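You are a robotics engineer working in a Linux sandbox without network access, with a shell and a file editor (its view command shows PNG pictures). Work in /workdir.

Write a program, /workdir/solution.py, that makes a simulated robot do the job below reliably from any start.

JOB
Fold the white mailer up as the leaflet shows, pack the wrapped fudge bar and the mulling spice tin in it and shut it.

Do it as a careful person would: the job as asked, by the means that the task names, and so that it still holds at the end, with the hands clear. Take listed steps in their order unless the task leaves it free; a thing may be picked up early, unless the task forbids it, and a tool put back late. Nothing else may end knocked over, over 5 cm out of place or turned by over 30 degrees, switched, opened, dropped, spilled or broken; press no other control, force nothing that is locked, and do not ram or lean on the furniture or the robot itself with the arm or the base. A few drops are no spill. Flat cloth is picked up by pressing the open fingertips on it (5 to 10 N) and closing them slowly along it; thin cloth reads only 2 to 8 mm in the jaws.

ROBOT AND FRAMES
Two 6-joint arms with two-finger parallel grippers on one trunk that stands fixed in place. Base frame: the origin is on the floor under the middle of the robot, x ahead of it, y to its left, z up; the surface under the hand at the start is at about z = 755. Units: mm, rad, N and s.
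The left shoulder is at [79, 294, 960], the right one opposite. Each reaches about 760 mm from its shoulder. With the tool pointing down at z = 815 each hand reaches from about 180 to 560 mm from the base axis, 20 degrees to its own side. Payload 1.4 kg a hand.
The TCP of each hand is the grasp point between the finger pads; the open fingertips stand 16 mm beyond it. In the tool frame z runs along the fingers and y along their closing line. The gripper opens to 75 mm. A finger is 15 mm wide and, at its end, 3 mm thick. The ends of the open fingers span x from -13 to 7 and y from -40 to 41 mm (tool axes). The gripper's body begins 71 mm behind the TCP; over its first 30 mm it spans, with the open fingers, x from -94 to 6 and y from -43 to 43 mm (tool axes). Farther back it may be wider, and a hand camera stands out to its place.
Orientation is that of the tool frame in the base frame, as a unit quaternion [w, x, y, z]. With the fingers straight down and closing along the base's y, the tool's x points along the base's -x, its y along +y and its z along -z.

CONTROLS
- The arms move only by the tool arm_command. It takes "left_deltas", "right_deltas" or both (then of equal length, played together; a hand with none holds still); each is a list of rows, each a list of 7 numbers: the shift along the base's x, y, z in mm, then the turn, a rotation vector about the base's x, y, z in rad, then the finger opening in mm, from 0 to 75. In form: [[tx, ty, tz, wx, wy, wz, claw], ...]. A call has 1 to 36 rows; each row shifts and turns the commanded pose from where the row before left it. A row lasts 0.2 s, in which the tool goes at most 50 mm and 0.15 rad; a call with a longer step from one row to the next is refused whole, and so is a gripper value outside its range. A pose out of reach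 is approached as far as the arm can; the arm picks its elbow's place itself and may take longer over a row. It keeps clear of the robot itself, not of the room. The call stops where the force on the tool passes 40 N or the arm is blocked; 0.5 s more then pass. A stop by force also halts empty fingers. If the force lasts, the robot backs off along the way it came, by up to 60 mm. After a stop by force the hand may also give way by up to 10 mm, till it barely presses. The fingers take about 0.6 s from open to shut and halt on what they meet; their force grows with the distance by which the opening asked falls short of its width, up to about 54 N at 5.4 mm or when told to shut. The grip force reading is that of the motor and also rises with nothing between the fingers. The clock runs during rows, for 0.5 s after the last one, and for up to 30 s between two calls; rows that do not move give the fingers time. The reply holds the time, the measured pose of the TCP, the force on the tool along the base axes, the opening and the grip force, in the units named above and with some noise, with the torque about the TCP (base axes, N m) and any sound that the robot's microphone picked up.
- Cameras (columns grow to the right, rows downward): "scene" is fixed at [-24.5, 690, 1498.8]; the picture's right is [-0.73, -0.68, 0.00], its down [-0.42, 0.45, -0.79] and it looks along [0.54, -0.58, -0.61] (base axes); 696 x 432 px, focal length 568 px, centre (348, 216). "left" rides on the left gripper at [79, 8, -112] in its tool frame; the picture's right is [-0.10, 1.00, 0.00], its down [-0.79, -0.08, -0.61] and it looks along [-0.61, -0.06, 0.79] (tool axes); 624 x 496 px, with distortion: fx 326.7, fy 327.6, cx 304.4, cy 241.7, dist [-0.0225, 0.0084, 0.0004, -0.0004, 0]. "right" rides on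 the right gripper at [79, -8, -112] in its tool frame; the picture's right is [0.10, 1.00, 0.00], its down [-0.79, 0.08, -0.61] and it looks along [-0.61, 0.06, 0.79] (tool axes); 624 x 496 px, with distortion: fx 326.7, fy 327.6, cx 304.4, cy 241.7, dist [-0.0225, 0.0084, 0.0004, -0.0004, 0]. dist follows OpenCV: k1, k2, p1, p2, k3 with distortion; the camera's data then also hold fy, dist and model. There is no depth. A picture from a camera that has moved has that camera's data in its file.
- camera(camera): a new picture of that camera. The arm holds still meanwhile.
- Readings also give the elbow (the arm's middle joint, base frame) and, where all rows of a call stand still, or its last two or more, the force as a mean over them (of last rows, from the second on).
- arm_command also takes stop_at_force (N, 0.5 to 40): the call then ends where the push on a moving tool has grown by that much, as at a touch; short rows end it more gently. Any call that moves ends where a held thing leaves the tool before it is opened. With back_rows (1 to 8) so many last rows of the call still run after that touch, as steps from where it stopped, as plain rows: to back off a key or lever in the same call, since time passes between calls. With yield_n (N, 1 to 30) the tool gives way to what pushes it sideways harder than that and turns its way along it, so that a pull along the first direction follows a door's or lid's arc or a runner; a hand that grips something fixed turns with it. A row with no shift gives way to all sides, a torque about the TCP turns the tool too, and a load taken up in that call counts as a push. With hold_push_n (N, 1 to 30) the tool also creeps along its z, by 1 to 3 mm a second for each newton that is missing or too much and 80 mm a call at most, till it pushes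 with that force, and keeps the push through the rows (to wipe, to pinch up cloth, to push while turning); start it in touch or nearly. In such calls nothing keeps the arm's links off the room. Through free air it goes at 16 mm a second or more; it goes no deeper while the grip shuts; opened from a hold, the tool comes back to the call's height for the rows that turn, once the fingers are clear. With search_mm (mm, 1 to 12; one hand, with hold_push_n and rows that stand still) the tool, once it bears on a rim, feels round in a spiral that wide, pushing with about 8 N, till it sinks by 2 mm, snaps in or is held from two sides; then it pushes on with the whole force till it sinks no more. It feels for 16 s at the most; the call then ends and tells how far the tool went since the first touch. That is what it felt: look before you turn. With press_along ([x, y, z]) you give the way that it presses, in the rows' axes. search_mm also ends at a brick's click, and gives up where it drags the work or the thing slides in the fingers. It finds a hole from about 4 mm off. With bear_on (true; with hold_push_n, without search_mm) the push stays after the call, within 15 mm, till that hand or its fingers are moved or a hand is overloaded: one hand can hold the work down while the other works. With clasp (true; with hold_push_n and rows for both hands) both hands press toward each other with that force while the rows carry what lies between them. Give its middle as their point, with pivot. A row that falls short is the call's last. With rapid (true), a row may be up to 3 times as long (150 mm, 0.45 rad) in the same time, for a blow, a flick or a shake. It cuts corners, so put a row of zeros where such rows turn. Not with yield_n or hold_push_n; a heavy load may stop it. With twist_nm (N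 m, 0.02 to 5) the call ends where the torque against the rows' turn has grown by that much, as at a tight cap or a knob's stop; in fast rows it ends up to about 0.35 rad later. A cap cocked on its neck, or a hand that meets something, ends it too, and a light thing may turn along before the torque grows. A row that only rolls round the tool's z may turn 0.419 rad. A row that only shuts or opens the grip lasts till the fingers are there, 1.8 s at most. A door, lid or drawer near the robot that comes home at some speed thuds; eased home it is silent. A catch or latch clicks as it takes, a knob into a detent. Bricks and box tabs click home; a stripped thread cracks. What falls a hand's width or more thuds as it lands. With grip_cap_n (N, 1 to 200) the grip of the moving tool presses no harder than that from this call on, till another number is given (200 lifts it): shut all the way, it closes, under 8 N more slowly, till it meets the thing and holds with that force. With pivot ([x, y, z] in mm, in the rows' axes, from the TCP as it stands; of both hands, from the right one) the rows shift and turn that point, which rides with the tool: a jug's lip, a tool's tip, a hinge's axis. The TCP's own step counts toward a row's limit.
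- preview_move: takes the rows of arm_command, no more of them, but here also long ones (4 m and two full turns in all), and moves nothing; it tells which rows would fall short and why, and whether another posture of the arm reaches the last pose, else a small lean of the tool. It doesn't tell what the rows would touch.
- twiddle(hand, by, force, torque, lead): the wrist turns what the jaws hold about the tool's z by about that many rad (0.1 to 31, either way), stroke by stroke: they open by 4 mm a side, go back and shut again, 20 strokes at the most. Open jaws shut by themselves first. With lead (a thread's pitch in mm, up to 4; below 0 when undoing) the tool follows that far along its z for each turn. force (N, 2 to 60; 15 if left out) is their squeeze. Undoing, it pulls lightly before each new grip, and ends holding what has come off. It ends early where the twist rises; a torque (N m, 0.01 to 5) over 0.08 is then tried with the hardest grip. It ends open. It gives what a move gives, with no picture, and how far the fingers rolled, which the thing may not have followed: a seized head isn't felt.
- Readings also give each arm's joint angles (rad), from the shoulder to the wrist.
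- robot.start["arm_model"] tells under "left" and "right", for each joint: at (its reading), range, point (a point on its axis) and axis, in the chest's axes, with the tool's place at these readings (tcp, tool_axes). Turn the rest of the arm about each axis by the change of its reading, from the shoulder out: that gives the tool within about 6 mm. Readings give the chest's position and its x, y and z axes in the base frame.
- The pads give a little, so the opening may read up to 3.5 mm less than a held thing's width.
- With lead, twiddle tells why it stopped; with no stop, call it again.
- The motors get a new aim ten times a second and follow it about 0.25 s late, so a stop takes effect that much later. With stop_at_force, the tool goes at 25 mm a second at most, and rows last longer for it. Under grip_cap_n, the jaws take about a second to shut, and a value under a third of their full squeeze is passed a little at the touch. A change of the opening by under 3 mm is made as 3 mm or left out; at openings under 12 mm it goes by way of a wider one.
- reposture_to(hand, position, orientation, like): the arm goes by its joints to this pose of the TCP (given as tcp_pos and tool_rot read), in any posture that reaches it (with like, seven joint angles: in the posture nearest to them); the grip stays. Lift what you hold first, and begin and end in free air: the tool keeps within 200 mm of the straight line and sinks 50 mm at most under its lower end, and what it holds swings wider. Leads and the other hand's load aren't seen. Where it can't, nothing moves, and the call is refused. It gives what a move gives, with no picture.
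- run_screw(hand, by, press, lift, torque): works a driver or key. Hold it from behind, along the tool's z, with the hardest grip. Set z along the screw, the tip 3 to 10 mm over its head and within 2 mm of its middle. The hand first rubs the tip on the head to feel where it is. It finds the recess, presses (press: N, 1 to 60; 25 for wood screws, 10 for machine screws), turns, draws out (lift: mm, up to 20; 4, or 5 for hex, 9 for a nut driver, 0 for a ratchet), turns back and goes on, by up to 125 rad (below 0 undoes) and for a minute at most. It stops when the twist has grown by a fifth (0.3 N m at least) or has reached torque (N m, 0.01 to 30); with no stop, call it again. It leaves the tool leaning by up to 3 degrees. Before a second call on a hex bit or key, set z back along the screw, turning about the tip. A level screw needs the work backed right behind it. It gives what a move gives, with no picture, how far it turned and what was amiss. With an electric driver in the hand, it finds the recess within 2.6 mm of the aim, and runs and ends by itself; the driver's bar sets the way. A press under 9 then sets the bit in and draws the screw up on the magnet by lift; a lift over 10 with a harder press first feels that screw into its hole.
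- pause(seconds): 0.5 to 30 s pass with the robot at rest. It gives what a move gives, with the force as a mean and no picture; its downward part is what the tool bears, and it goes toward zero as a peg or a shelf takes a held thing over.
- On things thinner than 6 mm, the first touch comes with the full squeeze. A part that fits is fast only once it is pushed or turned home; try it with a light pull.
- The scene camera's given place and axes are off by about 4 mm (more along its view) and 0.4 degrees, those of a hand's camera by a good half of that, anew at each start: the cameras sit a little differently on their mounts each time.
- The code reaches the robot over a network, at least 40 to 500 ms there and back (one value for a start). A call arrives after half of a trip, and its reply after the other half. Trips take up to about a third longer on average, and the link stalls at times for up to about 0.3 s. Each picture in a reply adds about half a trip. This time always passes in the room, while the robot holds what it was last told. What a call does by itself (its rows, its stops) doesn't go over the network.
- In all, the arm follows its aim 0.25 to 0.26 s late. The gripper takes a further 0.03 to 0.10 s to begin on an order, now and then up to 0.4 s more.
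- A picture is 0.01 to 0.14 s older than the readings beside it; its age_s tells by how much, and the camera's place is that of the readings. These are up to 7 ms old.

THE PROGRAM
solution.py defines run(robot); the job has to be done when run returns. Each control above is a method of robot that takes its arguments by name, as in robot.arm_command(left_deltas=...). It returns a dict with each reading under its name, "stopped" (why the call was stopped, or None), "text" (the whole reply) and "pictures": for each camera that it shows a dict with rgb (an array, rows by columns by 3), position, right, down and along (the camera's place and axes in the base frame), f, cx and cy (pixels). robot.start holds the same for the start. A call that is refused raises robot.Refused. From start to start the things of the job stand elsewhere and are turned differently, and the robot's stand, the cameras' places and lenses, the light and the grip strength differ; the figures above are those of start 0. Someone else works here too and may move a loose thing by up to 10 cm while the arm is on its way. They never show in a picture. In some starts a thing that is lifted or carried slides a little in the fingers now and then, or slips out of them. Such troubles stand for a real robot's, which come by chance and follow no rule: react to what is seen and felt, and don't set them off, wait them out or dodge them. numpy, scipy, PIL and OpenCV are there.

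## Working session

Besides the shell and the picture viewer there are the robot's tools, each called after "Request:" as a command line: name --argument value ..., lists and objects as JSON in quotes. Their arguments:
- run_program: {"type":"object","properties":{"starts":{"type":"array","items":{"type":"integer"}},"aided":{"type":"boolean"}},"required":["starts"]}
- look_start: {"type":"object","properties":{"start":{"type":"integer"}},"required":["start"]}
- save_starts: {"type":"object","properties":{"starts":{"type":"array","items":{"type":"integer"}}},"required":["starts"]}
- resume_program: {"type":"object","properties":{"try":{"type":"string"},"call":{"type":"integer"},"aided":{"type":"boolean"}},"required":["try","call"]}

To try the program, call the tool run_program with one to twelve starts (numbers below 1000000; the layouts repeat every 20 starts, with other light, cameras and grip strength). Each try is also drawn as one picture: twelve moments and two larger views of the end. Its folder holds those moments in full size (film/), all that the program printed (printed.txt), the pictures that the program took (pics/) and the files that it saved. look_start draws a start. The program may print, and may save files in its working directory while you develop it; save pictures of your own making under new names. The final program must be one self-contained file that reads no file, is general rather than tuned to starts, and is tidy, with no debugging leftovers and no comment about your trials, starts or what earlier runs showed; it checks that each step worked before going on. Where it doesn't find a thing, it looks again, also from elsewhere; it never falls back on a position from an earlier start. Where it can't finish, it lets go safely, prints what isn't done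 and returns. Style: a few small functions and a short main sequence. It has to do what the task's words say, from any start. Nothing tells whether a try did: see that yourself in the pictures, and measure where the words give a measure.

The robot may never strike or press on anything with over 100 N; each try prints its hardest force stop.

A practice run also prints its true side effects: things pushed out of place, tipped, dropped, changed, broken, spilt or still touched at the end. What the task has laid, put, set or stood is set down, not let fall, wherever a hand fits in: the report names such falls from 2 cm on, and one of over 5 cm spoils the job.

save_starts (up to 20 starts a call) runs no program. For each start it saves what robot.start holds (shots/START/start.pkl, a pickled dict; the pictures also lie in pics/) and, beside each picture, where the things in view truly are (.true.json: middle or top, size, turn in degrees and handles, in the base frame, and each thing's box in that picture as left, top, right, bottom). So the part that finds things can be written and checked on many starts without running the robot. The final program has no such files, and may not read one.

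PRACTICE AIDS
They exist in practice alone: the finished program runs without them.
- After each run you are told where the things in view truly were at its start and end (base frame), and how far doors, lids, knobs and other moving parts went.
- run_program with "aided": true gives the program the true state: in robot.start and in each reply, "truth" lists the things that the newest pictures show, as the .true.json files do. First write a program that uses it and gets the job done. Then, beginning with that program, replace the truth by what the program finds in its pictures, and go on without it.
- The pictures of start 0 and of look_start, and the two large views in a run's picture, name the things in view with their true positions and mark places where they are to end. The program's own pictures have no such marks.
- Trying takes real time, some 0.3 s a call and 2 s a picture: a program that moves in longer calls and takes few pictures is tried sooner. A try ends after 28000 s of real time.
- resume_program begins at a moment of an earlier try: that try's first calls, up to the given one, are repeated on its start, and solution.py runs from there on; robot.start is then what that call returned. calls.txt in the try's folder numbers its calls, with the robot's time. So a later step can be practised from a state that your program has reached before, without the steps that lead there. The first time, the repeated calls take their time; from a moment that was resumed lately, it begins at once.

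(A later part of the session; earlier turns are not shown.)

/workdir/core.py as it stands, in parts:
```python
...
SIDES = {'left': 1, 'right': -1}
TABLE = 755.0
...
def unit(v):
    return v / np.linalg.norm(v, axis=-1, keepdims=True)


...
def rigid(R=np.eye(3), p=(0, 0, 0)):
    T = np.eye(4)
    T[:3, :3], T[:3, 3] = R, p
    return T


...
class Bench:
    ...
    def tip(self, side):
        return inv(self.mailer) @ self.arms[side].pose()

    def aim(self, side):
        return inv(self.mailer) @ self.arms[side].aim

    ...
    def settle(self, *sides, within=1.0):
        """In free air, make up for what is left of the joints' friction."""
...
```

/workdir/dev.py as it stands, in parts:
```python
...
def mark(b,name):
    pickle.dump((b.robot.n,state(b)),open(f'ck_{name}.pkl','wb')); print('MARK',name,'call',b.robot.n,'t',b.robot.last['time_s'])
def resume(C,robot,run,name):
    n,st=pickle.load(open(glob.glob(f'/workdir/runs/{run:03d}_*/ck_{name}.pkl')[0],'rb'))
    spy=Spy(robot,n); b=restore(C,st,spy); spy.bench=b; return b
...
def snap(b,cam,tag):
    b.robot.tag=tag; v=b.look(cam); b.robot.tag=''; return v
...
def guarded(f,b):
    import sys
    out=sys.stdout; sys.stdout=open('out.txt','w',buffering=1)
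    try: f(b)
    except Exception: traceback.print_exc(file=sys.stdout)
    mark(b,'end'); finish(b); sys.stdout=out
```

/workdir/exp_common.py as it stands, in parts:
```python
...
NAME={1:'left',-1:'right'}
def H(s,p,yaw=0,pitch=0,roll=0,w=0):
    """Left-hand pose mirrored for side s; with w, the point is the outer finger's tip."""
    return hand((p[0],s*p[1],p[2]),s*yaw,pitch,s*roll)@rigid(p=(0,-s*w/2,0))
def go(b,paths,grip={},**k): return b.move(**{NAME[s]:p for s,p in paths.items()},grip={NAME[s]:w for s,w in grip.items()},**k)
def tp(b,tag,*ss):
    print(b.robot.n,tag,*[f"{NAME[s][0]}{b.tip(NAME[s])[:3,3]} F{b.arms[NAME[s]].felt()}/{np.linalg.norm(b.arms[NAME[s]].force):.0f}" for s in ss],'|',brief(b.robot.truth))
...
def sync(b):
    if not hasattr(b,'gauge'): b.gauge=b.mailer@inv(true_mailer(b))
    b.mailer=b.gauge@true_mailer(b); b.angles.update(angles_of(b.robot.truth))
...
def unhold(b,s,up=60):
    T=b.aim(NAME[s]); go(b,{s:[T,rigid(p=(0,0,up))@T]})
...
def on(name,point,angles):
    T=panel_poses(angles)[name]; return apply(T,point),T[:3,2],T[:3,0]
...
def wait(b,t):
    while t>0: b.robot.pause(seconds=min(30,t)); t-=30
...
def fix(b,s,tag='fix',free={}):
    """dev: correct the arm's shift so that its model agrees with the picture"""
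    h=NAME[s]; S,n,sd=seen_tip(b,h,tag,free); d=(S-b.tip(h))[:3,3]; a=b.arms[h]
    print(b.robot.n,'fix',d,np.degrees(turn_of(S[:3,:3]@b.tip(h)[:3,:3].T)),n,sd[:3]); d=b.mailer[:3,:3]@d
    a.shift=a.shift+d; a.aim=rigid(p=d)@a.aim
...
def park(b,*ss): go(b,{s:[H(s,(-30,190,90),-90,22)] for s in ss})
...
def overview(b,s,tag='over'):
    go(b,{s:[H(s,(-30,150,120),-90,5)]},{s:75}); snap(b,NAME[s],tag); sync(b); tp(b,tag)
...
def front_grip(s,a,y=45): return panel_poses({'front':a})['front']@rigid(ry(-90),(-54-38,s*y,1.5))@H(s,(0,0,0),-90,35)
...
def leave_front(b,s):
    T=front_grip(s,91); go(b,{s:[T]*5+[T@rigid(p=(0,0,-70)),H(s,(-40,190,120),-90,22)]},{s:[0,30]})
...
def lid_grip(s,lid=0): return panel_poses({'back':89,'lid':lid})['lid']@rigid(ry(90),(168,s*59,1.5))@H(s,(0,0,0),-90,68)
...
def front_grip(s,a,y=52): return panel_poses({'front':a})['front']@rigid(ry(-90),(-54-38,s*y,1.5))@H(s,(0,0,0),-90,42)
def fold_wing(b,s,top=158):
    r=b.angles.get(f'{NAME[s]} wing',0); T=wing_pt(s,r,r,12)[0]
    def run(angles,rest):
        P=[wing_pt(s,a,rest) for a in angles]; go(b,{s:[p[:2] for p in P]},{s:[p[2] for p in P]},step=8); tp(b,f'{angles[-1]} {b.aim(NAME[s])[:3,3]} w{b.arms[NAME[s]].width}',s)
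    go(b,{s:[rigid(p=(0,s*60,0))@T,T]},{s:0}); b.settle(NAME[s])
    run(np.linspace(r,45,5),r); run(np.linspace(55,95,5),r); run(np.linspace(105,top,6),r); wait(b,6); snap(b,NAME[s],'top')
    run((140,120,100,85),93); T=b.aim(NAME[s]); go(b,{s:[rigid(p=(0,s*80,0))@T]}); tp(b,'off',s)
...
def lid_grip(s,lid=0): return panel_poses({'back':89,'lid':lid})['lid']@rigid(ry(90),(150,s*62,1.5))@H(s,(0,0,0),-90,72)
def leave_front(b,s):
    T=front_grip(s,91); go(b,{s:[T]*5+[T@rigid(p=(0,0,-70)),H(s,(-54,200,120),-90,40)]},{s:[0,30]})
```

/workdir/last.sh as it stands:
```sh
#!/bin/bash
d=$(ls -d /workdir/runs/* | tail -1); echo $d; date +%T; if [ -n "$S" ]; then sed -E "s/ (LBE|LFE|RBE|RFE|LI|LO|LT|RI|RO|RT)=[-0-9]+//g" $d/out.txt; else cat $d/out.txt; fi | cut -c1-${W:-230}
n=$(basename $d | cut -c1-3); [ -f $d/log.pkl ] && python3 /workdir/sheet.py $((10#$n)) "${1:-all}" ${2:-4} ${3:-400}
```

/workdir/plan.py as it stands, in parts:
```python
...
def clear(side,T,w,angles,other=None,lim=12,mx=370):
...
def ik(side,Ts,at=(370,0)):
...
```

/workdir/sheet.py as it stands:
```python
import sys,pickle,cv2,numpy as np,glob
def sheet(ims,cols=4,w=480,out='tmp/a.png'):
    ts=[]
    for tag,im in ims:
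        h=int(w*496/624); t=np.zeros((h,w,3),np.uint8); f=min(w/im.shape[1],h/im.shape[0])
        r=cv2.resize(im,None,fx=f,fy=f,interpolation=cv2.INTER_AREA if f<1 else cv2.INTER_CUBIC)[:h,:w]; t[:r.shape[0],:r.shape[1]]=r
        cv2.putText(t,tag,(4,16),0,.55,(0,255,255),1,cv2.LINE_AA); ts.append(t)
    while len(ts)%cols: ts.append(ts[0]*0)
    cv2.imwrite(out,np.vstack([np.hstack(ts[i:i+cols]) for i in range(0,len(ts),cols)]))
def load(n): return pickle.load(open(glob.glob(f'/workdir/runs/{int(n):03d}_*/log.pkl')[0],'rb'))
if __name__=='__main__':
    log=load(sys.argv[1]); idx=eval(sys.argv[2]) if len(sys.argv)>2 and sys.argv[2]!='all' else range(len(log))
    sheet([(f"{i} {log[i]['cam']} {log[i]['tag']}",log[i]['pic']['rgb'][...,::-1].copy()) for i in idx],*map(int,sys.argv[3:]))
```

```bash
cd /workdir; S=1 ./last.sh all 4 390
```

```text
/workdir/runs/052_start1
22:54:40
294 lid held l[ 85.3  37.9 207.6] F[ 0.  -0.4 -0.6]/2 r[ 57.1 -61.5  98.8] F[ 2.   1.9 -0.4]/3 | M387,3,1 y4 t0 back=90 flap=-11 front=91 lid=-2
296 55 [ 25.2  38.  195.3] l[ 41.7  39.5 205.4] F[-3.2 -1.6 -3.9]/9 r[ 61.8 -61.7  99.4] F[2.2 0.9 0.1]/5 | M392,3,1 y6 t0 back=90 flap=21 front=91 lid=1
298 top [ 18.8  38.  149.7] l[ 55.9  40.4 169.6] F[-1.6 -1.9 -6.1]/6 r[ 57.6 -59.1  98.7] F[-1.1 -0.4  0.4]/4 | M391,4,0 y6 t0 back=91 flap=31 front=91
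301 off l[ 24.9 170.5 206.8] F[-0.3 -0.9 -0.3]/2 | M379,6,0 y8 t0 back=90 flap=14 front=91 lid=1 RW=1
MARK flap call 301 t 603.4
306 front held r[-51.7 -53.5  40.4] F[ 0.3  0.9 -7.8]/9 | M381,7,0 y9 t0 back=90 front=91 lid=1 RW=1
309 45.0 [ 36.3 107.1 102.8] w11.9 l[ 37.9 109.2 103.3] F[-0.6 -3.1 -0.9]/4 | M380,7,0 y9 t0 back=91 front=91 LW=32 lid=5 RW=1
310 95.0 [ 42.4  75.6 105.1] w47.5 l[ 46.8  76.5 108.3] F[ 0.6 -3.4 -1. ]/4 | M380,7,0 y9 t0 back=91 flap=14 front=91 LW=102
311 158.0 [ 49.3  43.6 104.8] w17.7 l[ 49.9  47.5 105.2] F[ 1.3 -3.6 -0.8]/6 | M381,6,0 y9 t0 back=90 flap=14 front=91 LW=156 lid=-1
314 85 [ 42.6  82.4 105.1] w45.8 l[ 45.8  83.7 105.5] F[-0.5 -0.6 -0.3]/2 | M381,6,0 y9 t0 back=90 flap=14 front=91 LW=93 lid=-1 RW=1
315 off l[ 44.2 164.9 105.5] F[-0.  -1.5 -0.6]/2 | M381,6,0 y9 t0 back=90 flap=14 front=91 LW=93 lid=-1 RW=1
321 front held l[-52.4  51.3  43.7] F[-0.  -1.  -8.8]/9 | M382,6,0 y9 t0 back=90 front=91 LW=93 lid=-1 RW=1
Traceback (most recent call last):
  File "/workdir/dev.py", line 59, in guarded
    try: f(b)
         ~^^^
  File "solution.py", line 8, in main
    go(b,{-s:[H(-s,(-54,190,130),-90,47)],s:[H(s,(20,230,120),-90,60)]}); snap(b,NAME[-s],'pre'); sync(b); hold_front(b,-s); fold_wing(b,s); leave_front(b,-s)
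                                                                                                                             ~~~~~~~~~^^^^^
  File "/workdir/exp_common.py", line 341, in fold_wing
    go(b,{s:[rigid(p=(0,s*60,0))@T,T]},{s:0}); b.settle(NAME[s])
    ~~^^^^^^^^^^^^^^^^^^^^^^^^^^^^^^^^^^^^^^^
  File "/workdir/exp_common.py", line 28, in go
    def go(b,paths,grip={},**k): return b.move(**{NAME[s]:p for s,p in paths.items()},grip={NAME[s]:w for s,w in grip.items()},**k)
                                        ~~~~~~^^^^^^^^^^^^^^^^^^^^^^^^^^^^^^^^^^^^^^^^^^^^^^^^^^^^^^^^^^^^^^^^^^^^^^^^^^^^^^^^^^^^^
  File "/workdir/core.py", line 427, in move
    return self.send({side: part[1:] for side, part in aims.items()}, **options)
           ~~~~~~~~~^^^^^^^^^^^^^^^^^^^^^^^^^^^^^^^^^^^^^^^^^^^^^^^^^^^^^^^^^^^^
  File "/workdir/core.py", line 432, in send
    rows = {side + '_deltas': [arms[side].row(*aim) for aim in part[:36]] for side, part in aims.items()}
                               ~~~~~~~~~~~~~~^^^^^^
  File "/workdir/core.py", line 151, in row
    self.wanted = self.joints_for(pose, self.wanted)
                  ~~~~~~~~~~~~~~~^^^^^^^^^^^^^^^^^^^
  File "/workdir/core.py", line 146, in joints_for
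    return self.solve(rigid(p=-self.shift) @ pose @ rigid(p=-TIP), q + self.offsets) - self.offsets
           ~~~~~~~~~~^^^^^^^^^^^^^^^^^^^^^^^^^^^^^^^^^^^^^^^^^^^^^^^^^^^^^^^^^^^^^^^
  File "/workdir/core.py", line 136, in solve
    raise Stuck(f'the {self.side} hand cannot reach {goal[:3, 3].round()}')
core.Stuck: the right hand cannot reach [ 487. -156.  868.]
MARK end call 321 t 642.1
```

View /workdir/tmp/a.png

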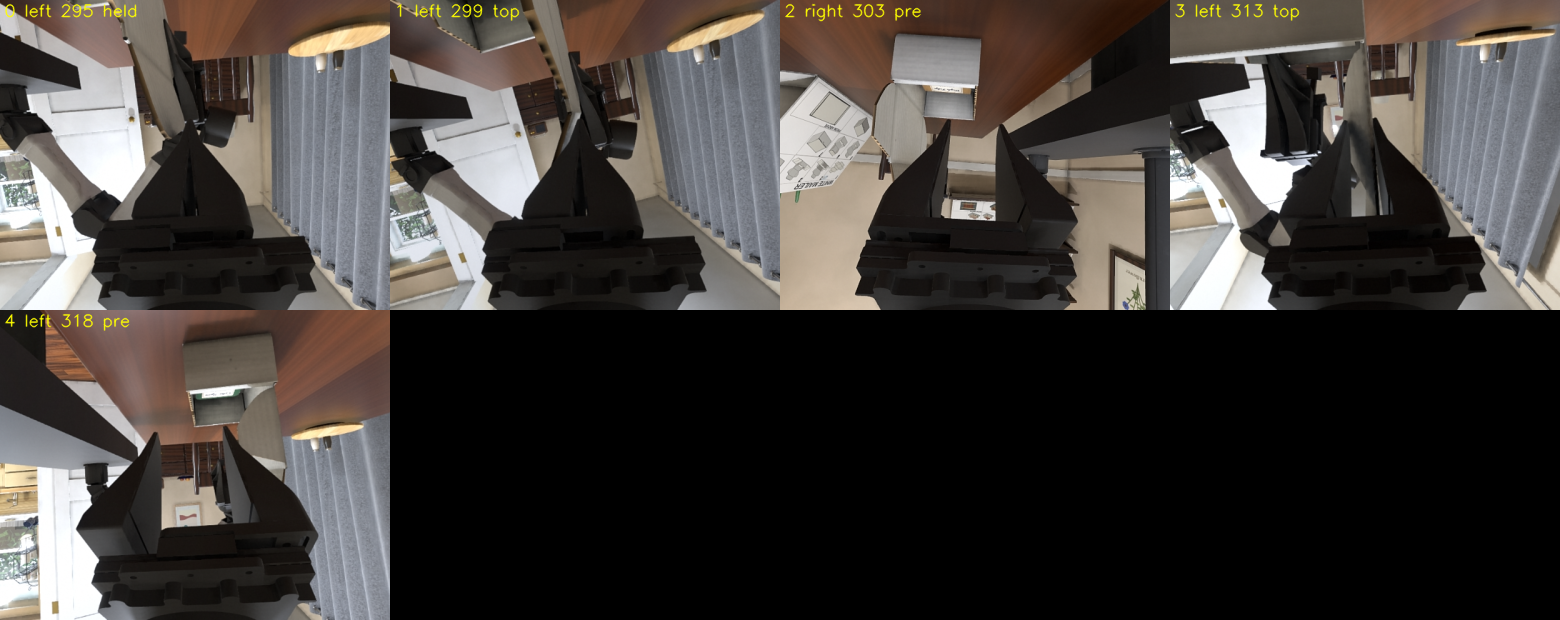

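```bash
cd /workdir; cat >> exp_common.py <<'EOF'
def flap_pt(s,a,F=0,gap=0):
    A={'back':89,'lid':0,'flap':a}; p,n,u=on('flap',(266,s*38,-gap-np.interp(a,[30,90],[4,0])),A)
    return H(s,p,-90,58),n*F,A
def fold_flap(b,s,top=125):
    h=NAME[s]; G=lid_grip(-s); r=b.angles.get('flap',0); T=flap_pt(s,r,0,14)[0]
    go(b,{-s:[G@rigid(p=(0,0,-110)),G],s:[rigid(p=(0,s*90,10))@T,T]},{-s:34,s:0}); b.settle(h); go(b,{-s:[G]*2},{-s:0},grip_cap_n=200); tp(b,'lid held',s,-s)
    F,last=1,r
    for a in np.linspace(r,top,9)[1:]:
        P=[flap_pt(s,x,f) for x,f in zip(np.linspace(last,a,4)[1:],np.linspace(F,F+.8,4)[1:])]; F+=.8; last=a
        go(b,{s:[p[:2] for p in P],-s:[(G,-p[1]*(.7,1,0)) for p in P]},step=8)
        lag=(b.aim(h)-b.tip(h))[:3,3]@unit(P[-1][1]); tp(b,f'{a:.0f} F{F:.1f} lag{lag:.1f} {b.aim(h)[:3,3]}',s,-s); F+=lag/5
    wait(b,3); snap(b,NAME[s],'top')
    go(b,{s:[flap_pt(s,a,F*f)[:2] for a,f in((105,.6),(85,.2),(62,0))],-s:[G]},step=8); T=b.aim(NAME[s])
    go(b,{s:[rigid(p=(0,s*130,15))@T],-s:[G]*4+[G@rigid(p=(0,0,-110))]},{-s:34}); tp(b,'off',s)
def hold_front(b,s,force=8,centre=False):
    T=front_grip(s,b.angles['front']); go(b,{s:[T@rigid(p=(0,0,-70)),T]},{s:34}); go(b,{s:[T]*2},{s:0},grip_cap_n=200)
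    T=front_grip(s,92)
    if centre:
        b.mailer=rigid(p=(380,0,TABLE)); go(b,{s:[T]},step=8); b.settle(NAME[s])
    go(b,{s:[T,(T,(0,0,-force))]}); tp(b,'front held',s)
EOF
cat > solution.py <<'EOF'
import sys; sys.path.insert(0,'/workdir')
from exp_common import *
def main(b):
    sync(b); b.angles['flap']=-11
    go(b,{s:[H(s,(20,230,140),-90,55)] for s in(1,-1)})
    fold_flap(b,1); mark(b,'flap')
    for s in(1,-1):
        go(b,{-s:[H(-s,(-54,190,130),-90,47)],s:[H(s,(20,210,120),-90,55)]}); snap(b,NAME[-s],'pre'); sync(b); hold_front(b,-s,centre=True); snap(b,NAME[s],'pre'); sync(b); fold_wing(b,s); leave_front(b,-s)
    overview(b,1); snap(b,'scene','after')
def run(robot): guarded(main,resume(C,robot,50,'end'))
EOF
```

```text
(no output)
```

Request:
resume_program --try "050_start1" --call 291 --aided true

```text
start 1: the program ran to its end; ended at 688 s after 62 calls; force stops 0; side effects: none; picture: runs/053_start1/film.png
truly, at the start (base frame, mm): white mailer middle [325.0, 80.0, 756.0], turned -90.0 degrees; wrapped fudge bar middle [493.0, 380.0, 764.0], turned 13.0 degrees; white mailer inside top [329.0, 80.0, 758.0], turned -90.0 degrees; mulling spice tin middle [490.0, -304.0, 764.0], turned -168.0 degrees; white mailer left inner wall middle [325.0, 266.0, 756.0], turned to 0.0 degrees (shut 90.0, open 0.0); white mailer left wall top middle [325.0, 233.0, 756.0], turned to 0.0 degrees (shut 90.0, open 0.0); white mailer right inner wall middle [325.0, -106.0, 756.0], turned to 0.0 degrees (shut 90.0, open 0.0); white mailer left front ear middle [242.0, 189.0, 756.0], turned to -0.0 degrees (shut 90.0, open 0.0); white mailer left outer wall middle [325.0, 199.0, 756.0], turned to -0.0 degrees (shut 90.0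, open 0.0); white mailer right wall top middle [325.0, -73.0, 756.0], turned to 0.0 degrees (shut 90.0, open 0.0); white mailer left back ear middle [408.0, 189.0, 756.0], turned to 0.0 degrees (shut 90.0, open 0.0); white mailer right outer wall middle [325.0, -39.0, 756.0], turned to -0.0 degrees (shut 90.0, open 0.0)
truly, at the end (base frame, mm): white mailer middle [381.0, -11.0, 756.0], turned -91.0 degrees; wrapped fudge bar middle [383.0, 20.0, 767.0], turned -1.0 degrees; white mailer inside top [385.0, -11.0, 758.0], turned -91.0 degrees; mulling spice tin middle [377.0, -40.0, 767.0], turned 178.0 degrees; white mailer left lid wing middle [417.0, 64.0, 871.0], turned to 91.7 degrees (shut 90.0, open 0.0); white mailer left wall top middle [383.0, 74.0, 818.0], turned to 80.4 degrees (shut 90.0, open 0.0); white mailer right lid wing middle [413.0, -88.0, 871.0], turned to 92.9 degrees (shut 90.0, open 0.0); white mailer right wall top middle [379.0, -96.0, 818.0], turned to 80.5 degrees (shut 90.0, open 0.0); white mailer left outer wall middle [383.0, 77.0, 787.0], turned to 89.6 degrees (shut 90.0, open 0.0); white mailer left inner wall middle [383.0, 70.0, 789.0], turned to 98.8 degrees (shut 90.0, open 0.0); white mailer right outer wall middle [379.0, -100.0, 787.0], turned to 89.6 degrees (shut 90.0, open 0.0); white mailer right inner wall middle [379.0, -93.0, 789.0], turned to 98.7 degrees (shut 90.0, open 0.0); white mailer right front ear middle [350.0, -96.0, 785.0], turned to 89.5 degrees (shut 90.0, open 0.0); white mailer tuck flap middle [414.0, -12.0, 932.0], turned to 69.2 degrees (shut 90.0, open 0.0); white mailer lid middle [437.0, -12.0, 870.0], turned to -1.3 degrees (shut 90.0, open 0.0); white mailer front wall middle [328.0, -10.0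, 787.0], turned to 91.1 degrees (shut 90.0, open 0.0)
truly, parts that move: white mailer left inner wall turns from 90 (shut) to 0 (open) degrees: 0 at the start, 0 to 98.8 on the way, 98.8 at the end; white mailer left wall top turns from 90 (shut) to 0 (open) degrees: 0 at the start, 0 to 80.6 on the way, 80.4 at the end; white mailer right inner wall turns from 90 (shut) to 0 (open) degrees: 0 at the start, 0 to 98.8 on the way, 98.7 at the end; white mailer left front ear turns from 90 (shut) to 0 (open) degrees: -0 at the start, -0 to 89.5 on the way, 89.5 at the end; white mailer left outer wall turns from 90 (shut) to 0 (open) degrees: -0 at the start, -0 to 89.6 on the way, 89.6 at the end; white mailer right wall top turns from 90 (shut) to 0 (open) degrees: 0 at the start, 0 to 80.5 on the way, 80.5 at the end; white mailer left back ear turns from 90 (shut) to 0 (open) degrees: 0 at the start, 0 to 89.5 on the way, 89.5 at the end; white mailer right outer wall turns from 90 (shut) to 0 (open) degrees: -0 at the start, -0 to 89.6 on the way, 89.6 at the end
```

```bash
cd /workdir; S=1 ./last.sh all 5 310 | grep -v '^ *[~^]*$'
```

```text
/workdir/runs/053_start1
23:02:13
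297 lid held l[ 86.   38.  207.8] F[-0.4  0.3  0.2]/3 r[ 56.7 -61.6  99.3] F[ 2.3  2.1 -0.6]/3 | M387,3,0 y4 t0 back=89 flap=-11 front=91 lid=-2
298 6 F1.8 lag0.2 [ 58.4  38.  213.8] l[ 58.6  37.7 212.4] F[-1.8  0.1  0.3]/5 r[ 61.6 -61.8  99.5] F[ 2.   0.9 -0.1]/2 | M391,3,1 y5 t0 back=90 flap=5 front=91
299 23 F2.6 lag2.1 [ 44.8  38.  212.2] l[ 47.4  38.2 211.3] F[-2.8 -0.4 -0.4]/6 r[ 62.4 -60.9 100.2] F[2.7 1.1 0. ]/1 | M392,4,1 y6 t0 back=90 flap=14 front=91 lid=1
300 40 F3.9 lag6.1 [ 31.7  38.  206.3] l[ 38.   38.1 208.1] F[-3.8 -0.6 -2.4]/7 r[ 62.9 -60.4  99.8] F[2.4 0.3 0.4]/2 | M393,4,1 y6 t0 back=90 flap=23 front=91 lid=2
301 57 F5.9 lag-10.1 [ 20.8  38.  196.3] l[ 14.3  39.7 188.5] F[-3.   0.4 -3.2]/6 r[ 62.3 -60.2  99.9] F[2.5 0.2 0.5]/2 | M393,4,1 y6 t0 back=90 flap=61 front=91 lid=2
302 74 F4.7 lag-8.8 [ 13.7  38.  183.4] l[  7.4  41.1 176.1] F[-0.8 -0.4 -3.3]/4 r[ 60.9 -60.2  98.7] F[ 1.5 -0.   0.4]/4 | M392,4,0 y6 t0 back=90 flap=78 front=91 lid=1
303 91 F3.7 lag-0.0 [ 10.9  38.  169. ] l[ 13.   40.7 169. ] F[ 0.1 -1.3 -4.2]/4 r[ 60.9 -59.8  98.8] F[ 0.5 -0.2  0.4]/4 | M392,5,0 y5 t0 back=90 flap=86 front=91 lid=1
304 108 F4.5 lag-2.9 [ 12.5  38.  155.5] l[ 16.1  42.6 153.5] F[ 1.  -1.5 -4.4]/4 r[ 59.8 -59.2  99.1] F[-0.3 -0.4  0.3]/2 | M392,5,0 y5 t0 back=90 flap=107 front=91
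305 125 F4.7 lag-5.3 [ 17.9  38.  143. ] l[ 22.4  43.1 139.6] F[ 1.8 -0.9 -3.3]/4 r[ 59.3 -58.7  99.1] F[-1.  -0.5  0.4]/3 | M392,5,0 y5 t0 back=90 flap=126 front=91
309 off l[ 16.1 169.9 207.5] F[ 0.1 -1.  -0.3]/2 | M392,5,0 y5 t0 back=90 flap=73 front=91
MARK flap call 309 t 611.2
315 front held r[-52.8 -52.7  39.7] F[ 0.2  0.1 -6.8]/8 | M380,-8,0 y-1 t0 back=90 front=91
321 45.0 [ 36.3 107.1 102.8] w11.9 l[ 37.6 109.4 104.1] F[-1.1 -2.8 -0.9]/4 | M380,-8,0 y-1 t0 back=91 front=91 LW=31 lid=5
322 95.0 [ 42.4  75.6 105.1] w47.5 l[ 43.6  76.4 107.2] F[-0.  -3.  -0.5]/4 | M380,-7,0 y-1 t0 back=91 flap=70 front=91 LW=101 lid=1
323 158.0 [ 49.3  43.6 104.8] w17.9 l[ 48.8  47.6 104.8] F[ 0.4 -2.8 -0.5]/3 | M380,-8,0 y-1 t0 back=90 flap=70 front=91 LW=156 lid=-1
326 85 [ 42.6  82.4 105.1] w46.0 l[ 40.4  81.8 106.3] F[ 0.2 -0.1 -0.2]/2 | M381,-8,0 y-1 t0 back=90 flap=70 front=91 LW=93 lid=-1
327 off l[ 39.9 161.9 105.2] F[ 0.3 -0.   0.1]/3 | M381,-8,0 y-1 t0 back=90 front=91 LW=92 lid=-1
337 front held l[-52.   51.4  43.5] F[-0.1 -0.7 -8.6]/15 | M381,-10,0 y-1 t0 back=90 flap=70 front=91 LW=92 lid=-1
343 45.0 [  36.3 -107.1  102.8] w11.8 r[  38.2 -109.3  109.6] F[ 0.6  4.8 -2.5]/4 | M380,-10,1 y-2 t0 back=91 front=91 LW=92 RW=22
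344 95.0 [ 42.4 -75.6 105.1] w47.5 r[ 43.4 -77.1 110.5] F[ 1.3  5.4 -1.1]/5 | M380,-10,0 y-2 t0 back=91 front=91 LW=92 lid=2 RW=98
345 158.0 [ 49.3 -43.6 104.8] w17.7 r[ 49.7 -45.2 102.5] F[1.7 2.  0. ]/4 | M381,-10,0 y-2 t0 back=89 flap=69 front=91 lid=-3 RW=157
348 85 [ 42.6 -82.4 105.1] w45.8 r[ 44.2 -81.5 106.6] F[ 2.9  2.1 -0.2]/2 | M381,-10,0 y-2 t0 back=89 flap=69 front=91 LW=92 lid=-1 RW=93
349 off r[  44.1 -163.1  106.2] F[ 2.6  1.8 -2.4]/5 | M381,-10,0 y-2 t0 back=89 front=91 LW=92 lid=-1 RW=93
352 over | M381,-11,0 y-1 t0 flap=69 front=91 LW=92 lid=-1 RW=93
MARK end call 353 t 687.1
```

View /workdir/tmp/a.png

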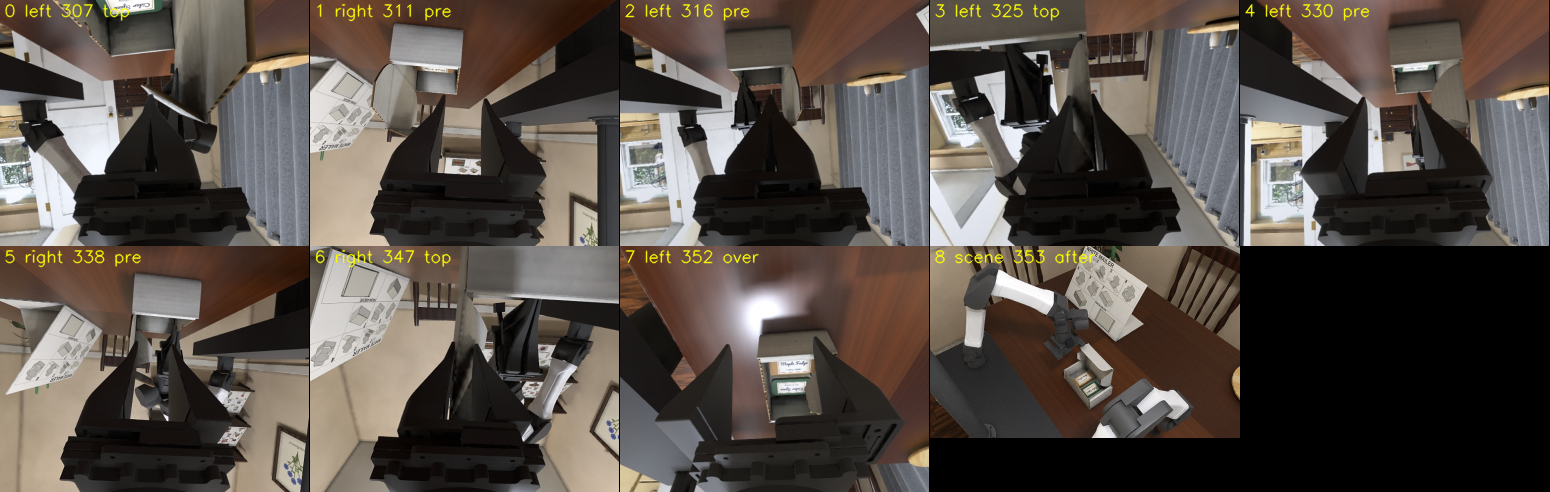

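```bash
cd /workdir; cat >> exp_common.py <<'EOF'
def straddle(lid,flap,rf=36,rl=36,s=1,pitch=25,w=None,rear=False):
    A={'back':89.5,'lid':lid,'flap':flap}; f=on('flap',(220+rf,0,0),A)[0]; l=on('lid',(220-rl,0,0),A)[0]; d=l-f
    if w: return H(s,l-(w/2,0,0) if rear else f+(w/2,0,0),-90,pitch),w
    return H(s,(f+l)/2,-90,pitch,np.degrees(np.arctan2(d[2],d[0]))),np.linalg.norm(d)
def close_lid(b,s):
    h=NAME[s]; r=b.angles['flap']
    def run(P,F,tag):
        go(b,{s:[(T,(0,0,-f)) for (T,w),f in zip(P,F)]},{s:[w for T,w in P]},step=6); tp(b,f'{tag} {b.aim(h)[:3,3]} w{b.arms[h].width}/{P[-1][1]:.0f} {b.robot.last[h+"_finger_force"]}',s)
    T,w=straddle(0,r,w=60,s=s)
    go(b,{s:[rigid(p=(0,s*110,30))@T,rigid(p=(0,0,15))@T]},{s:60}); b.settle(h); snap(b,h,'above')
    run([straddle(l,f,w=60,s=s) for l,f in((0,r),(8,80),(16,84),(25,86))],(0,1.5,2,2.2),'25')
    run([straddle(l,f,w=60,s=s) for l,f in((33,84),(41,82),(48,80))],(2,1.6,1.3),'48'); snap(b,h,'48')
    run([straddle(l,f,s=s) for l,f in((49,82),(49,90),(49,98))],(1.3,1.3,1.3),'98')
    run([straddle(l,f,s=s) for l,f in((49,106),(50,114),(50,114))],(1.3,1.3,1.3),'114'); snap(b,h,'114')
    run([straddle(l,f,s=s) for l,f in((56,114),(62,114),(66,114))],(1.5,1.5,1.5),'66'); snap(b,h,'66')
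    run([straddle(l,100,w=66,rear=True,s=s) for l in(66,68,70)],(2,2,2),'opened')
    run([straddle(l,100,w=66,rear=True,s=s) for l in(78,85,91)],(3,4,6),'shut'); wait(b,5); snap(b,h,'shut')
    T=b.aim(h); go(b,{s:[T,rigid(p=(0,0,50))@T]}); wait(b,10); snap(b,h,'off'); tp(b,'off',s)
EOF
cat > tmp/t.py <<'EOF'
import sys; sys.path.insert(0,'/workdir')
from exp_common import *
from plan import *
A={'front':90,'back':89,**{f'{h} {e}':90 for h in SIDES for e in('front ear','back ear','outer','top','inner','wing')}}
for l,f,k in((0,69,dict(w=60)),(25,86,dict(w=60)),(48,80,dict(w=60)),(49,82,{}),(50,114,{}),(66,114,{}),(70,105,dict(w=66,rear=1)),(90,90,dict(w=66,rear=1))):
    T,w=straddle(l,f,**k); print(l,f,T[:3,3],T[:3,2],round(w),clear('left',T,w,{**A,'lid':l,'flap':f},mx=380),ik('left',[T],(380,0)))
EOF
python3 tmp/t.py
cat > solution.py <<'EOF'
import sys; sys.path.insert(0,'/workdir')
from exp_common import *
def main(b):
    snap(b,'left','x'); sync(b)
    close_lid(b,1)
    park(b,1); snap(b,'scene','after')
def run(robot): guarded(main,resume(C,robot,53,'end'))
EOF
```

```text
0 69 [ 52.5   0.  182.1] [ 0.  -0.4 -0.9] 60 tip-1/flap:-0 ['q[ 36  40  57  68  70 -51]']
25 86 [  6.7   0.  146.8] [ 0.  -0.4 -0.9] 60 tip+1/lid:9 tip-1/flap:-1 ['q[ 39  30  81  53  71 -48]']
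48 80 [-22.4   0.  112.7] [ 0.  -0.4 -0.9] 60 tip+1/lid:1 tip-1/flap:-0 ['q[ 42  26  94  42  72 -45]']
49 82 [-24.3   0.  109.6] [-0.  -0.4 -0.9] 56 tip+1/lid:-1 tip-1/flap:-0 ['q[ 42  27  94  42  71 -45]']
50 114 [-17.    0.  102.5] [ 0.3 -0.4 -0.9] 42 tip+1/lid:-1 tip-1/flap:0 ['q[ 47  19 111  21  84 -45]']
66 114 [-25.2   0.   81.3] [ 0.5 -0.4 -0.8] 42 tip-1/front:9 tip+1/lid:-1 tip-1/flap:1 ['q[ 54  16 128  -4  98 -46]']
70 105 [-42.6   0.   88.1] [ 0.  -0.4 -0.9] 66 tip+1/lid:-1 ['q[ 44  25 102  35  72 -43]']
90 90 [-47.5   0.   64.6] [ 0.  -0.4 -0.9] 66 tip+1/lid:-1 ['q[ 45  27 106  29  72 -43]']
```

Request:
resume_program --try "053_start1" --call 353 --aided true

```text
start 1: the program ran to its end; ended at 731 s after 23 calls; force stops 0; side effects: none; picture: runs/054_start1/film.png
truly, at the start (base frame, mm): white mailer middle [325.0, 80.0, 756.0], turned -90.0 degrees; wrapped fudge bar middle [493.0, 380.0, 764.0], turned 13.0 degrees; white mailer inside top [329.0, 80.0, 758.0], turned -90.0 degrees; mulling spice tin middle [490.0, -304.0, 764.0], turned -168.0 degrees; white mailer left inner wall middle [325.0, 266.0, 756.0], turned to 0.0 degrees (shut 90.0, open 0.0); white mailer left wall top middle [325.0, 233.0, 756.0], turned to 0.0 degrees (shut 90.0, open 0.0); white mailer right inner wall middle [325.0, -106.0, 756.0], turned to 0.0 degrees (shut 90.0, open 0.0); white mailer left front ear middle [242.0, 189.0, 756.0], turned to -0.0 degrees (shut 90.0, open 0.0); white mailer left outer wall middle [325.0, 199.0, 756.0], turned to -0.0 degrees (shut 90.0, open 0.0); white mailer right wall top middle [325.0, -73.0, 756.0], turned to 0.0 degrees (shut 90.0, open 0.0); white mailer left back ear middle [408.0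, 189.0, 756.0], turned to 0.0 degrees (shut 90.0, open 0.0); white mailer right outer wall middle [325.0, -39.0, 756.0], turned to -0.0 degrees (shut 90.0, open 0.0)
truly, at the end (base frame, mm): white mailer middle [316.0, -7.0, 756.0], turned -90.0 degrees; wrapped fudge bar middle [320.0, 25.0, 767.0], turned 0.0 degrees; white mailer inside top [320.0, -7.0, 758.0], turned -90.0 degrees; mulling spice tin middle [314.0, -37.0, 767.0], turned 179.0 degrees; white mailer left lid wing middle [344.0, 69.0, 869.0], turned to 91.4 degrees (shut 90.0, open 0.0); white mailer left wall top middle [316.0, 78.0, 818.0], turned to 80.2 degrees (shut 90.0, open 0.0); white mailer left outer wall middle [316.0, 81.0, 787.0], turned to 89.6 degrees (shut 90.0, open 0.0); white mailer left inner wall middle [316.0, 74.0, 789.0], turned to 99.0 degrees (shut 90.0, open 0.0); white mailer right lid wing middle [344.0, -83.0, 869.0], turned to 92.7 degrees (shut 90.0, open 0.0); white mailer right back ear middle [346.0, -93.0, 785.0], turned to 89.5 degrees (shut 90.0, open 0.0); white mailer right wall top middle [316.0, -93.0, 818.0], turned to 80.5 degrees (shut 90.0, open 0.0); white mailer right outer wall middle [316.0, -96.0, 787.0], turned to 89.6 degrees (shut 90.0, open 0.0); white mailer right inner wall middle [316.0, -89.0, 789.0], turned to 98.7 degrees (shut 90.0, open 0.0); white mailer lid middle [366.0, -7.0, 870.0], turned to 2.4 degrees (shut 90.0, open 0.0); white mailer right front ear middle [286.0, -92.0, 785.0], turned to 89.5 degrees (shut 90.0, open 0.0); white mailer tuck flap middle [337.0, -7.0, 929.0], turned to 72.7 degrees (shut 90.0, open 0.0)
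truly, parts that move: white mailer left inner wall turns from 90 (shut) to 0 (open) degrees: 0 at the start, 0 to 99 on the way, 99 at the end; white mailer left wall top turns from 90 (shut) to 0 (open) degrees: 0 at the start, 0 to 80.6 on the way, 80.2 at the end; white mailer right inner wall turns from 90 (shut) to 0 (open) degrees: 0 at the start, 0 to 98.8 on the way, 98.7 at the end; white mailer left front ear turns from 90 (shut) to 0 (open) degrees: -0 at the start, -0 to 89.5 on the way, 89.5 at the end; white mailer left outer wall turns from 90 (shut) to 0 (open) degrees: -0 at the start, -0 to 89.6 on the way, 89.6 at the end; white mailer right wall top turns from 90 (shut) to 0 (open) degrees: 0 at the start, 0 to 80.5 on the way, 80.5 at the end; white mailer left back ear turns from 90 (shut) to 0 (open) degrees: 0 at the start, 0 to 0 on the way, 0 at the end; white mailer right outer wall turns from 90 (shut) to 0 (open) degrees: -0 at the start, -0 to 89.6 on the way, 89.6 at the end
```

```bash
cd /workdir; S=1 ./last.sh "range(1,8)" 4 390 | grep -v '^ *[~^]*$'
```

```text
/workdir/runs/054_start1
23:09:11
360 25 [  6.7   0.  146.8] w59.9/60 0.8 l[ 11.5   2.1 145.3] F[-1.   0.3 -1.4]/4 | M379,-11,1 y-1 t0 back=91 flap=73 front=91 LW=92 lid=6 RW=93
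361 48 [-22.4   0.  112.7] w59.9/60 0.1 l[-15.9   1.6 115. ] F[-1.  -0.4 -1.8]/3 | M346,-10,0 y-2 t0 back=91 flap=72 front=91 LW=92 lid=4 RW=93
363 98 [-20.7   0.  106.1] w49.7/50 3.0 l[-20.5   1.7 106.4] F[-0.2 -0.  -1.5]/1 | M333,-10,0 y-1 t0 back=91 flap=77 front=91 LW=92 lid=3 RW=93
364 114 [-17.    0.  102.5] w49.0/42 51.7 l[-17.5   1.7 103.7] F[ 0.  -0.3 -2.1]/3 | M333,-10,0 y-1 t0 back=91 flap=82 front=91 LW=92 lid=7 RW=93
366 66 [-25.2   0.   81.3] w48.9/42 51.9 l[-10.5  -0.7 100.1] F[ 0.3 -2.1 -6. ]/9 | M333,-11,0 y-1 t0 back=91 flap=96 front=91 LW=92 lid=14 RW=93
368 opened [-42.6   0.   88.1] w65.9/66 0.2 l[-30.2  -3.1  94. ] F[-1.8 -0.4 -3.1]/7 | M331,-11,0 y-1 t0 back=91 flap=91 front=91 LW=92 lid=1 RW=93
369 shut [-47.5   0.   63.4] w66.1/66 1.1 l[-15.2  -5.4  89.9] F[ -1.8  -3.9 -14. ]/18 | M331,-11,1 y-1 t1 back=90 flap=101 front=91 LW=92 lid=-1 RW=93
374 off l[-45.8  -0.6 115.3] F[-0.3  0.3 -0.4]/2 | M316,-8,0 y-1 t0 back=90 flap=73 front=90 LW=92 lid=3 RW=93
MARK end call 376 t 730.8
```

View /workdir/tmp/a.png

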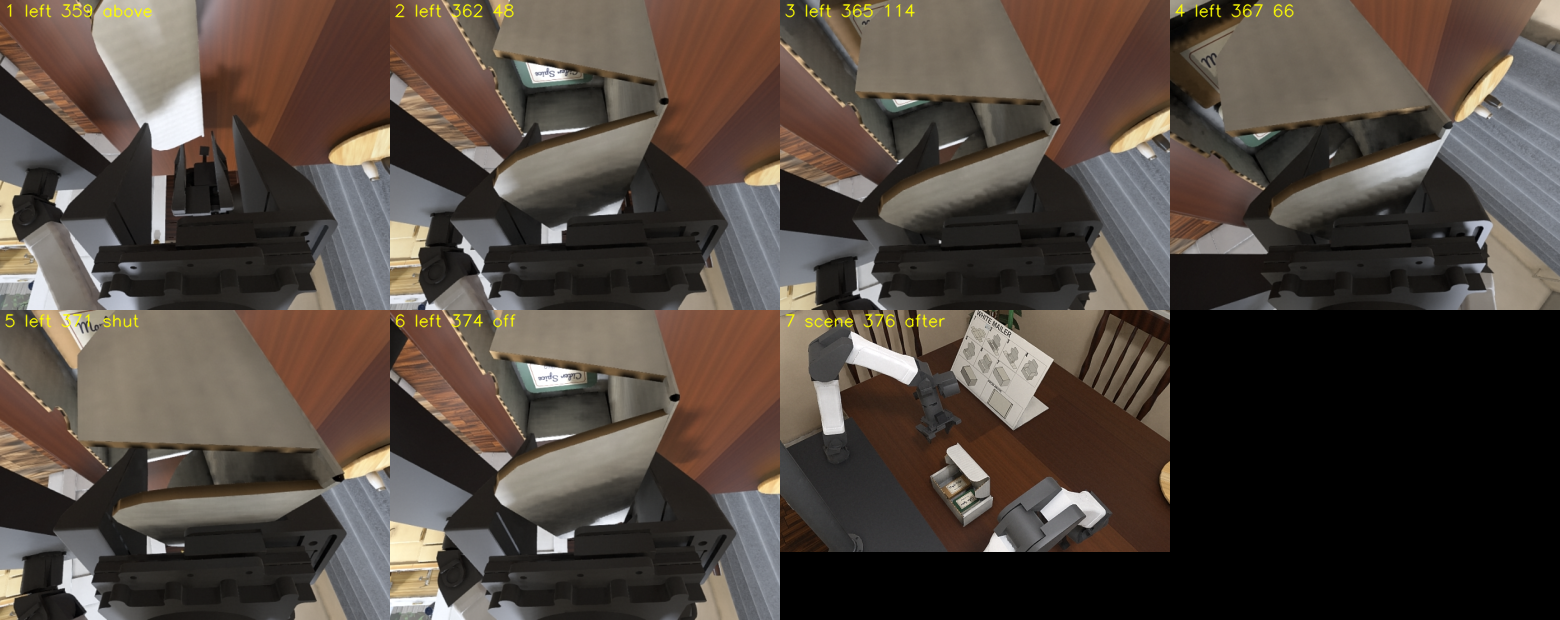

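```bash
cd /workdir; cat >> exp_common.py <<'EOF'
def span(s,f,l,pitch=25):
    d=l-f; return H(s,(f+l)/2,-90,pitch,np.degrees(np.arctan2(d[2],d[0]))),np.linalg.norm(d)
def lid_pts(lid,flap,rf=36,rl=36,gf=0,gl=0):
    A={'back':89.5,'lid':lid,'flap':flap}; l,n,_=on('lid',(220-rl,0,-gl),A)
    return on('flap',(220+rf,0,-gf),A)[0],l,n
def hold_rim(b,s,force=10):
    T=H(s,(0,85.5,64),-90,50)
    go(b,{s:[rigid(p=(0,s*60,50))@T,rigid(p=(0,0,12))@T]},{s:64}); b.settle(NAME[s]); fix(b,s)
    go(b,{s:[rigid(p=(0,0,6))@T]}); b.settle(NAME[s]); go(b,{s:[T,(T,(0,0,-force))]},step=4); tp(b,'rim',s)
def close_lid(b,s):
    h=NAME[s]; r=b.angles['flap']
    def run(P,tag):
        go(b,{s:[(T,F) for T,w,F in P]},{s:[w for T,w,F in P]},step=6); tp(b,f'{tag} {b.aim(h)[:3,3]} w{b.arms[h].width}/{P[-1][1]:.0f} {b.robot.last[h+"_finger_force"]}',s)
    def push(lid,rl,F,gl=0,w=74,rise=0):
        _,l,n=lid_pts(lid,0,rl=rl,gl=gl); return *span(s,l+(-w,0,rise),l),F*n
    def pinch(lid,flap,F=1.2,gf=0):
        f,l,n=lid_pts(lid,flap,gf=gf); return *span(s,f,l),F*n
    T=push(0,16,0,6)[0]
    go(b,{s:[rigid(p=(0,s*110,70))@T,rigid(p=(0,0,55))@T]},{s:74}); b.settle(h); snap(b,h,'above')
    run([push(0,16,0,6),push(0,16,0),push(10,16,1.6),push(25,16,2.4)],'25')
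    run([push(35,16,2.2,rise=4),push(42,26,2,rise=10),push(49,36,2,rise=12)],'49'); snap(b,h,'49'); mark(b,'49')
    run([pinch(49,r,1.8,4),pinch(49,r+10,1.5),pinch(49,92)],'92')
    run([pinch(49,103),pinch(50,114),pinch(50,114)],'114'); snap(b,h,'114')
    run([pinch(56,114),pinch(62,114),pinch(66,114)],'66'); snap(b,h,'66')
    run([push(l,36,2,w=66) for l in(66,68,70)],'opened')
    run([push(l,36,F,w=66) for l,F in((78,3),(85,4),(91,6))],'shut'); wait(b,5); snap(b,h,'shut')
    T=b.aim(h); go(b,{s:[T,rigid(p=(0,0,50))@T]}); wait(b,10); snap(b,h,'off'); tp(b,'off',s)
EOF
cat > solution.py <<'EOF'
import sys; sys.path.insert(0,'/workdir')
from exp_common import *
def main(b):
    snap(b,'left','x'); sync(b)
    hold_rim(b,-1); mark(b,'rim')
    close_lid(b,1)
    unhold(b,-1)
    park(b,1,-1); snap(b,'scene','after')
def run(robot): guarded(main,resume(C,robot,53,'end'))
EOF
```

```text
(no output)
```

Request:
resume_program --try "053_start1" --call 353 --aided true

```text
start 1: the program ran to its end; ended at 745 s after 33 calls; force stops 0; side effects: none; picture: runs/055_start1/film.png
truly, at the start (base frame, mm): white mailer middle [325.0, 80.0, 756.0], turned -90.0 degrees; wrapped fudge bar middle [493.0, 380.0, 764.0], turned 13.0 degrees; white mailer inside top [329.0, 80.0, 758.0], turned -90.0 degrees; mulling spice tin middle [490.0, -304.0, 764.0], turned -168.0 degrees; white mailer left inner wall middle [325.0, 266.0, 756.0], turned to 0.0 degrees (shut 90.0, open 0.0); white mailer left wall top middle [325.0, 233.0, 756.0], turned to 0.0 degrees (shut 90.0, open 0.0); white mailer right inner wall middle [325.0, -106.0, 756.0], turned to 0.0 degrees (shut 90.0, open 0.0); white mailer left front ear middle [242.0, 189.0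, 756.0], turned to -0.0 degrees (shut 90.0, open 0.0); white mailer left outer wall middle [325.0, 199.0, 756.0], turned to -0.0 degrees (shut 90.0, open 0.0); white mailer right wall top middle [325.0, -73.0, 756.0], turned to 0.0 degrees (shut 90.0, open 0.0); white mailer left back ear middle [408.0, 189.0, 756.0], turned to 0.0 degrees (shut 90.0, open 0.0); white mailer right outer wall middle [325.0, -39.0, 756.0], turned to -0.0 degrees (shut 90.0, open 0.0)
truly, at the end (base frame, mm): white mailer middle [380.0, -6.0, 756.0], turned -89.0 degrees; wrapped fudge bar middle [381.0, 25.0, 767.0], turned 1.0 degrees; white mailer left lid wing middle [376.0, 70.0, 831.0], turned to 91.5 degrees (shut 90.0, open 0.0); white mailer right wall top middle [381.0, -91.0, 818.0], turned to 80.8 degrees (shut 90.0, open 0.0); white mailer left front ear middle [349.0, 79.0, 785.0], turned to 89.5 degrees (shut 90.0, open 0.0); white mailer right lid wing middle [379.0, -82.0, 831.0], turned to 92.8 degrees (shut 90.0, open 0.0); white mailer left inner wall middle [378.0, 75.0, 789.0], turned to 99.2 degrees (shut 90.0, open 0.0); white mailer right outer wall middle [381.0, -94.0, 787.0], turned to 89.6 degrees (shut 90.0, open 0.0); white mailer tuck flap middle [324.0, -7.0, 870.0], turned to 58.6 degrees (shut 90.0, open 0.0); white mailer lid middle [391.0, -6.0, 849.0], turned to 52.4 degrees (shut 90.0, open 0.0); white mailer front wall middle [326.0, -7.0, 787.0], turned to 90.6 degrees (shut 90.0, open 0.0); white mailer back wall middle [433.0, -5.0, 787.0], turned to 90.9 degrees (shut 90.0, open 0.0); leaflet middle [731.0, 310.0, 888.0], turned -90.0 degrees
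truly, parts that move: white mailer left inner wall turns from 90 (shut) to 0 (open) degrees: 0 at the start, 0 to 99.2 on the way, 99.2 at the end; white mailer left wall top turns from 90 (shut) to 0 (open) degrees: 0 at the start, 0 to 80.4 on the way, 80 at the end; white mailer right inner wall turns from 90 (shut) to 0 (open) degrees: 0 at the start, 0 to 98.7 on the way, 98.5 at the end; white mailer left front ear turns from 90 (shut) to 0 (open) degrees: -0 at the start, -0 to 89.5 on the way, 89.5 at the end; white mailer left outer wall turns from 90 (shut) to 0 (open) degrees: -0 at the start, -0 to 89.6 on the way, 89.6 at the end; white mailer right wall top turns from 90 (shut) to 0 (open) degrees: 0 at the start, 0 to 80.8 on the way, 80.8 at the end; white mailer left back ear turns from 90 (shut) to 0 (open) degrees: 0 at the start, 0 to 89.5 on the way, 89.5 at the end; white mailer right outer wall turns from 90 (shut) to 0 (open) degrees: -0 at the start, -0 to 90.4 on the way, 89.6 at the end
```

```bash
cd /workdir; S=1 ./last.sh "range(1,9)" 4 390 | grep -v '^ *[~^]*$'
```

```text
/workdir/runs/055_start1
23:15:42
359 fix [ 0.6 -2.   0.4] [-0.6  0.3 -0.1] 94 [0.5 0.5 0.4]
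364 rim r[ -1.6 -87.3  62.3] F[ 0.3  0.9 -9.9]/11 | M382,-10,0 y0 t0 back=89 front=91 LW=92 lid=-1 RW=93
MARK rim call 364 t 699.4
369 25 [-18.    0.  144.1] w75.0/74 0.7 l[-15.   -0.5 144.2] F[-2.8  0.5 -0.6]/8 | M382,-10,0 y0 t0 back=91 flap=69 front=91 LW=92 lid=20 RW=93
370 49 [-33.2   0.  115.3] w74.8/75 0.2 l[-41.1  -1.3 116.4] F[-0.3  0.4 -1.8]/5 | M382,-10,0 y0 t0 back=91 flap=69 front=91 LW=92 lid=51 RW=94
MARK 49 call 371 t 710.9
372 92 [-22.2   0.  107.3] w52.3/52 0.2 l[-29.2  -0.2 108.4] F[ 0.6  0.2 -2. ]/2 | M379,-9,0 y1 t0 back=91 flap=82 front=91 LW=92 lid=50 RW=93
373 114 [-17.    0.  102.5] w41.7/42 0.1 l[-28.7   0.6 101.4] F[ 1.9 -0.2 -2.7]/3 | M379,-9,0 y1 t0 back=91 flap=95 front=91 LW=92 lid=56 RW=93
375 66 [-25.2   0.   81.3] w42.1/42 2.2 l[-37.7   0.4  74.9] F[ 3.  -0.6 -2.5]/8 | M379,-9,0 y1 t0 flap=91 front=91 LW=92 lid=73 RW=93
377 opened [-42.6   0.   88.1] w66.2/66 0.1 l[-42.8  -1.5  86.4] F[-1.   0.6 -0.8]/3 | M379,-9,0 y1 t0 back=91 flap=73 front=91 LW=92 lid=68 RW=93
378 shut [-47.5   0.   63.4] w65.9/66 0.0 l[-46.4  -0.7  65.9] F[ 0.2 -0.3 -7.1]/10 | M379,-9,0 y1 t0 back=91 flap=56 front=91 LW=92 lid=86 RW=93
383 off l[-48.8  -0.  113.3] F[0.2 0.4 0.1]/2 | M379,-9,0 y1 t0 back=91 flap=58 front=91 LW=92 lid=53 RW=93
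MARK end call 386 t 744.3
```

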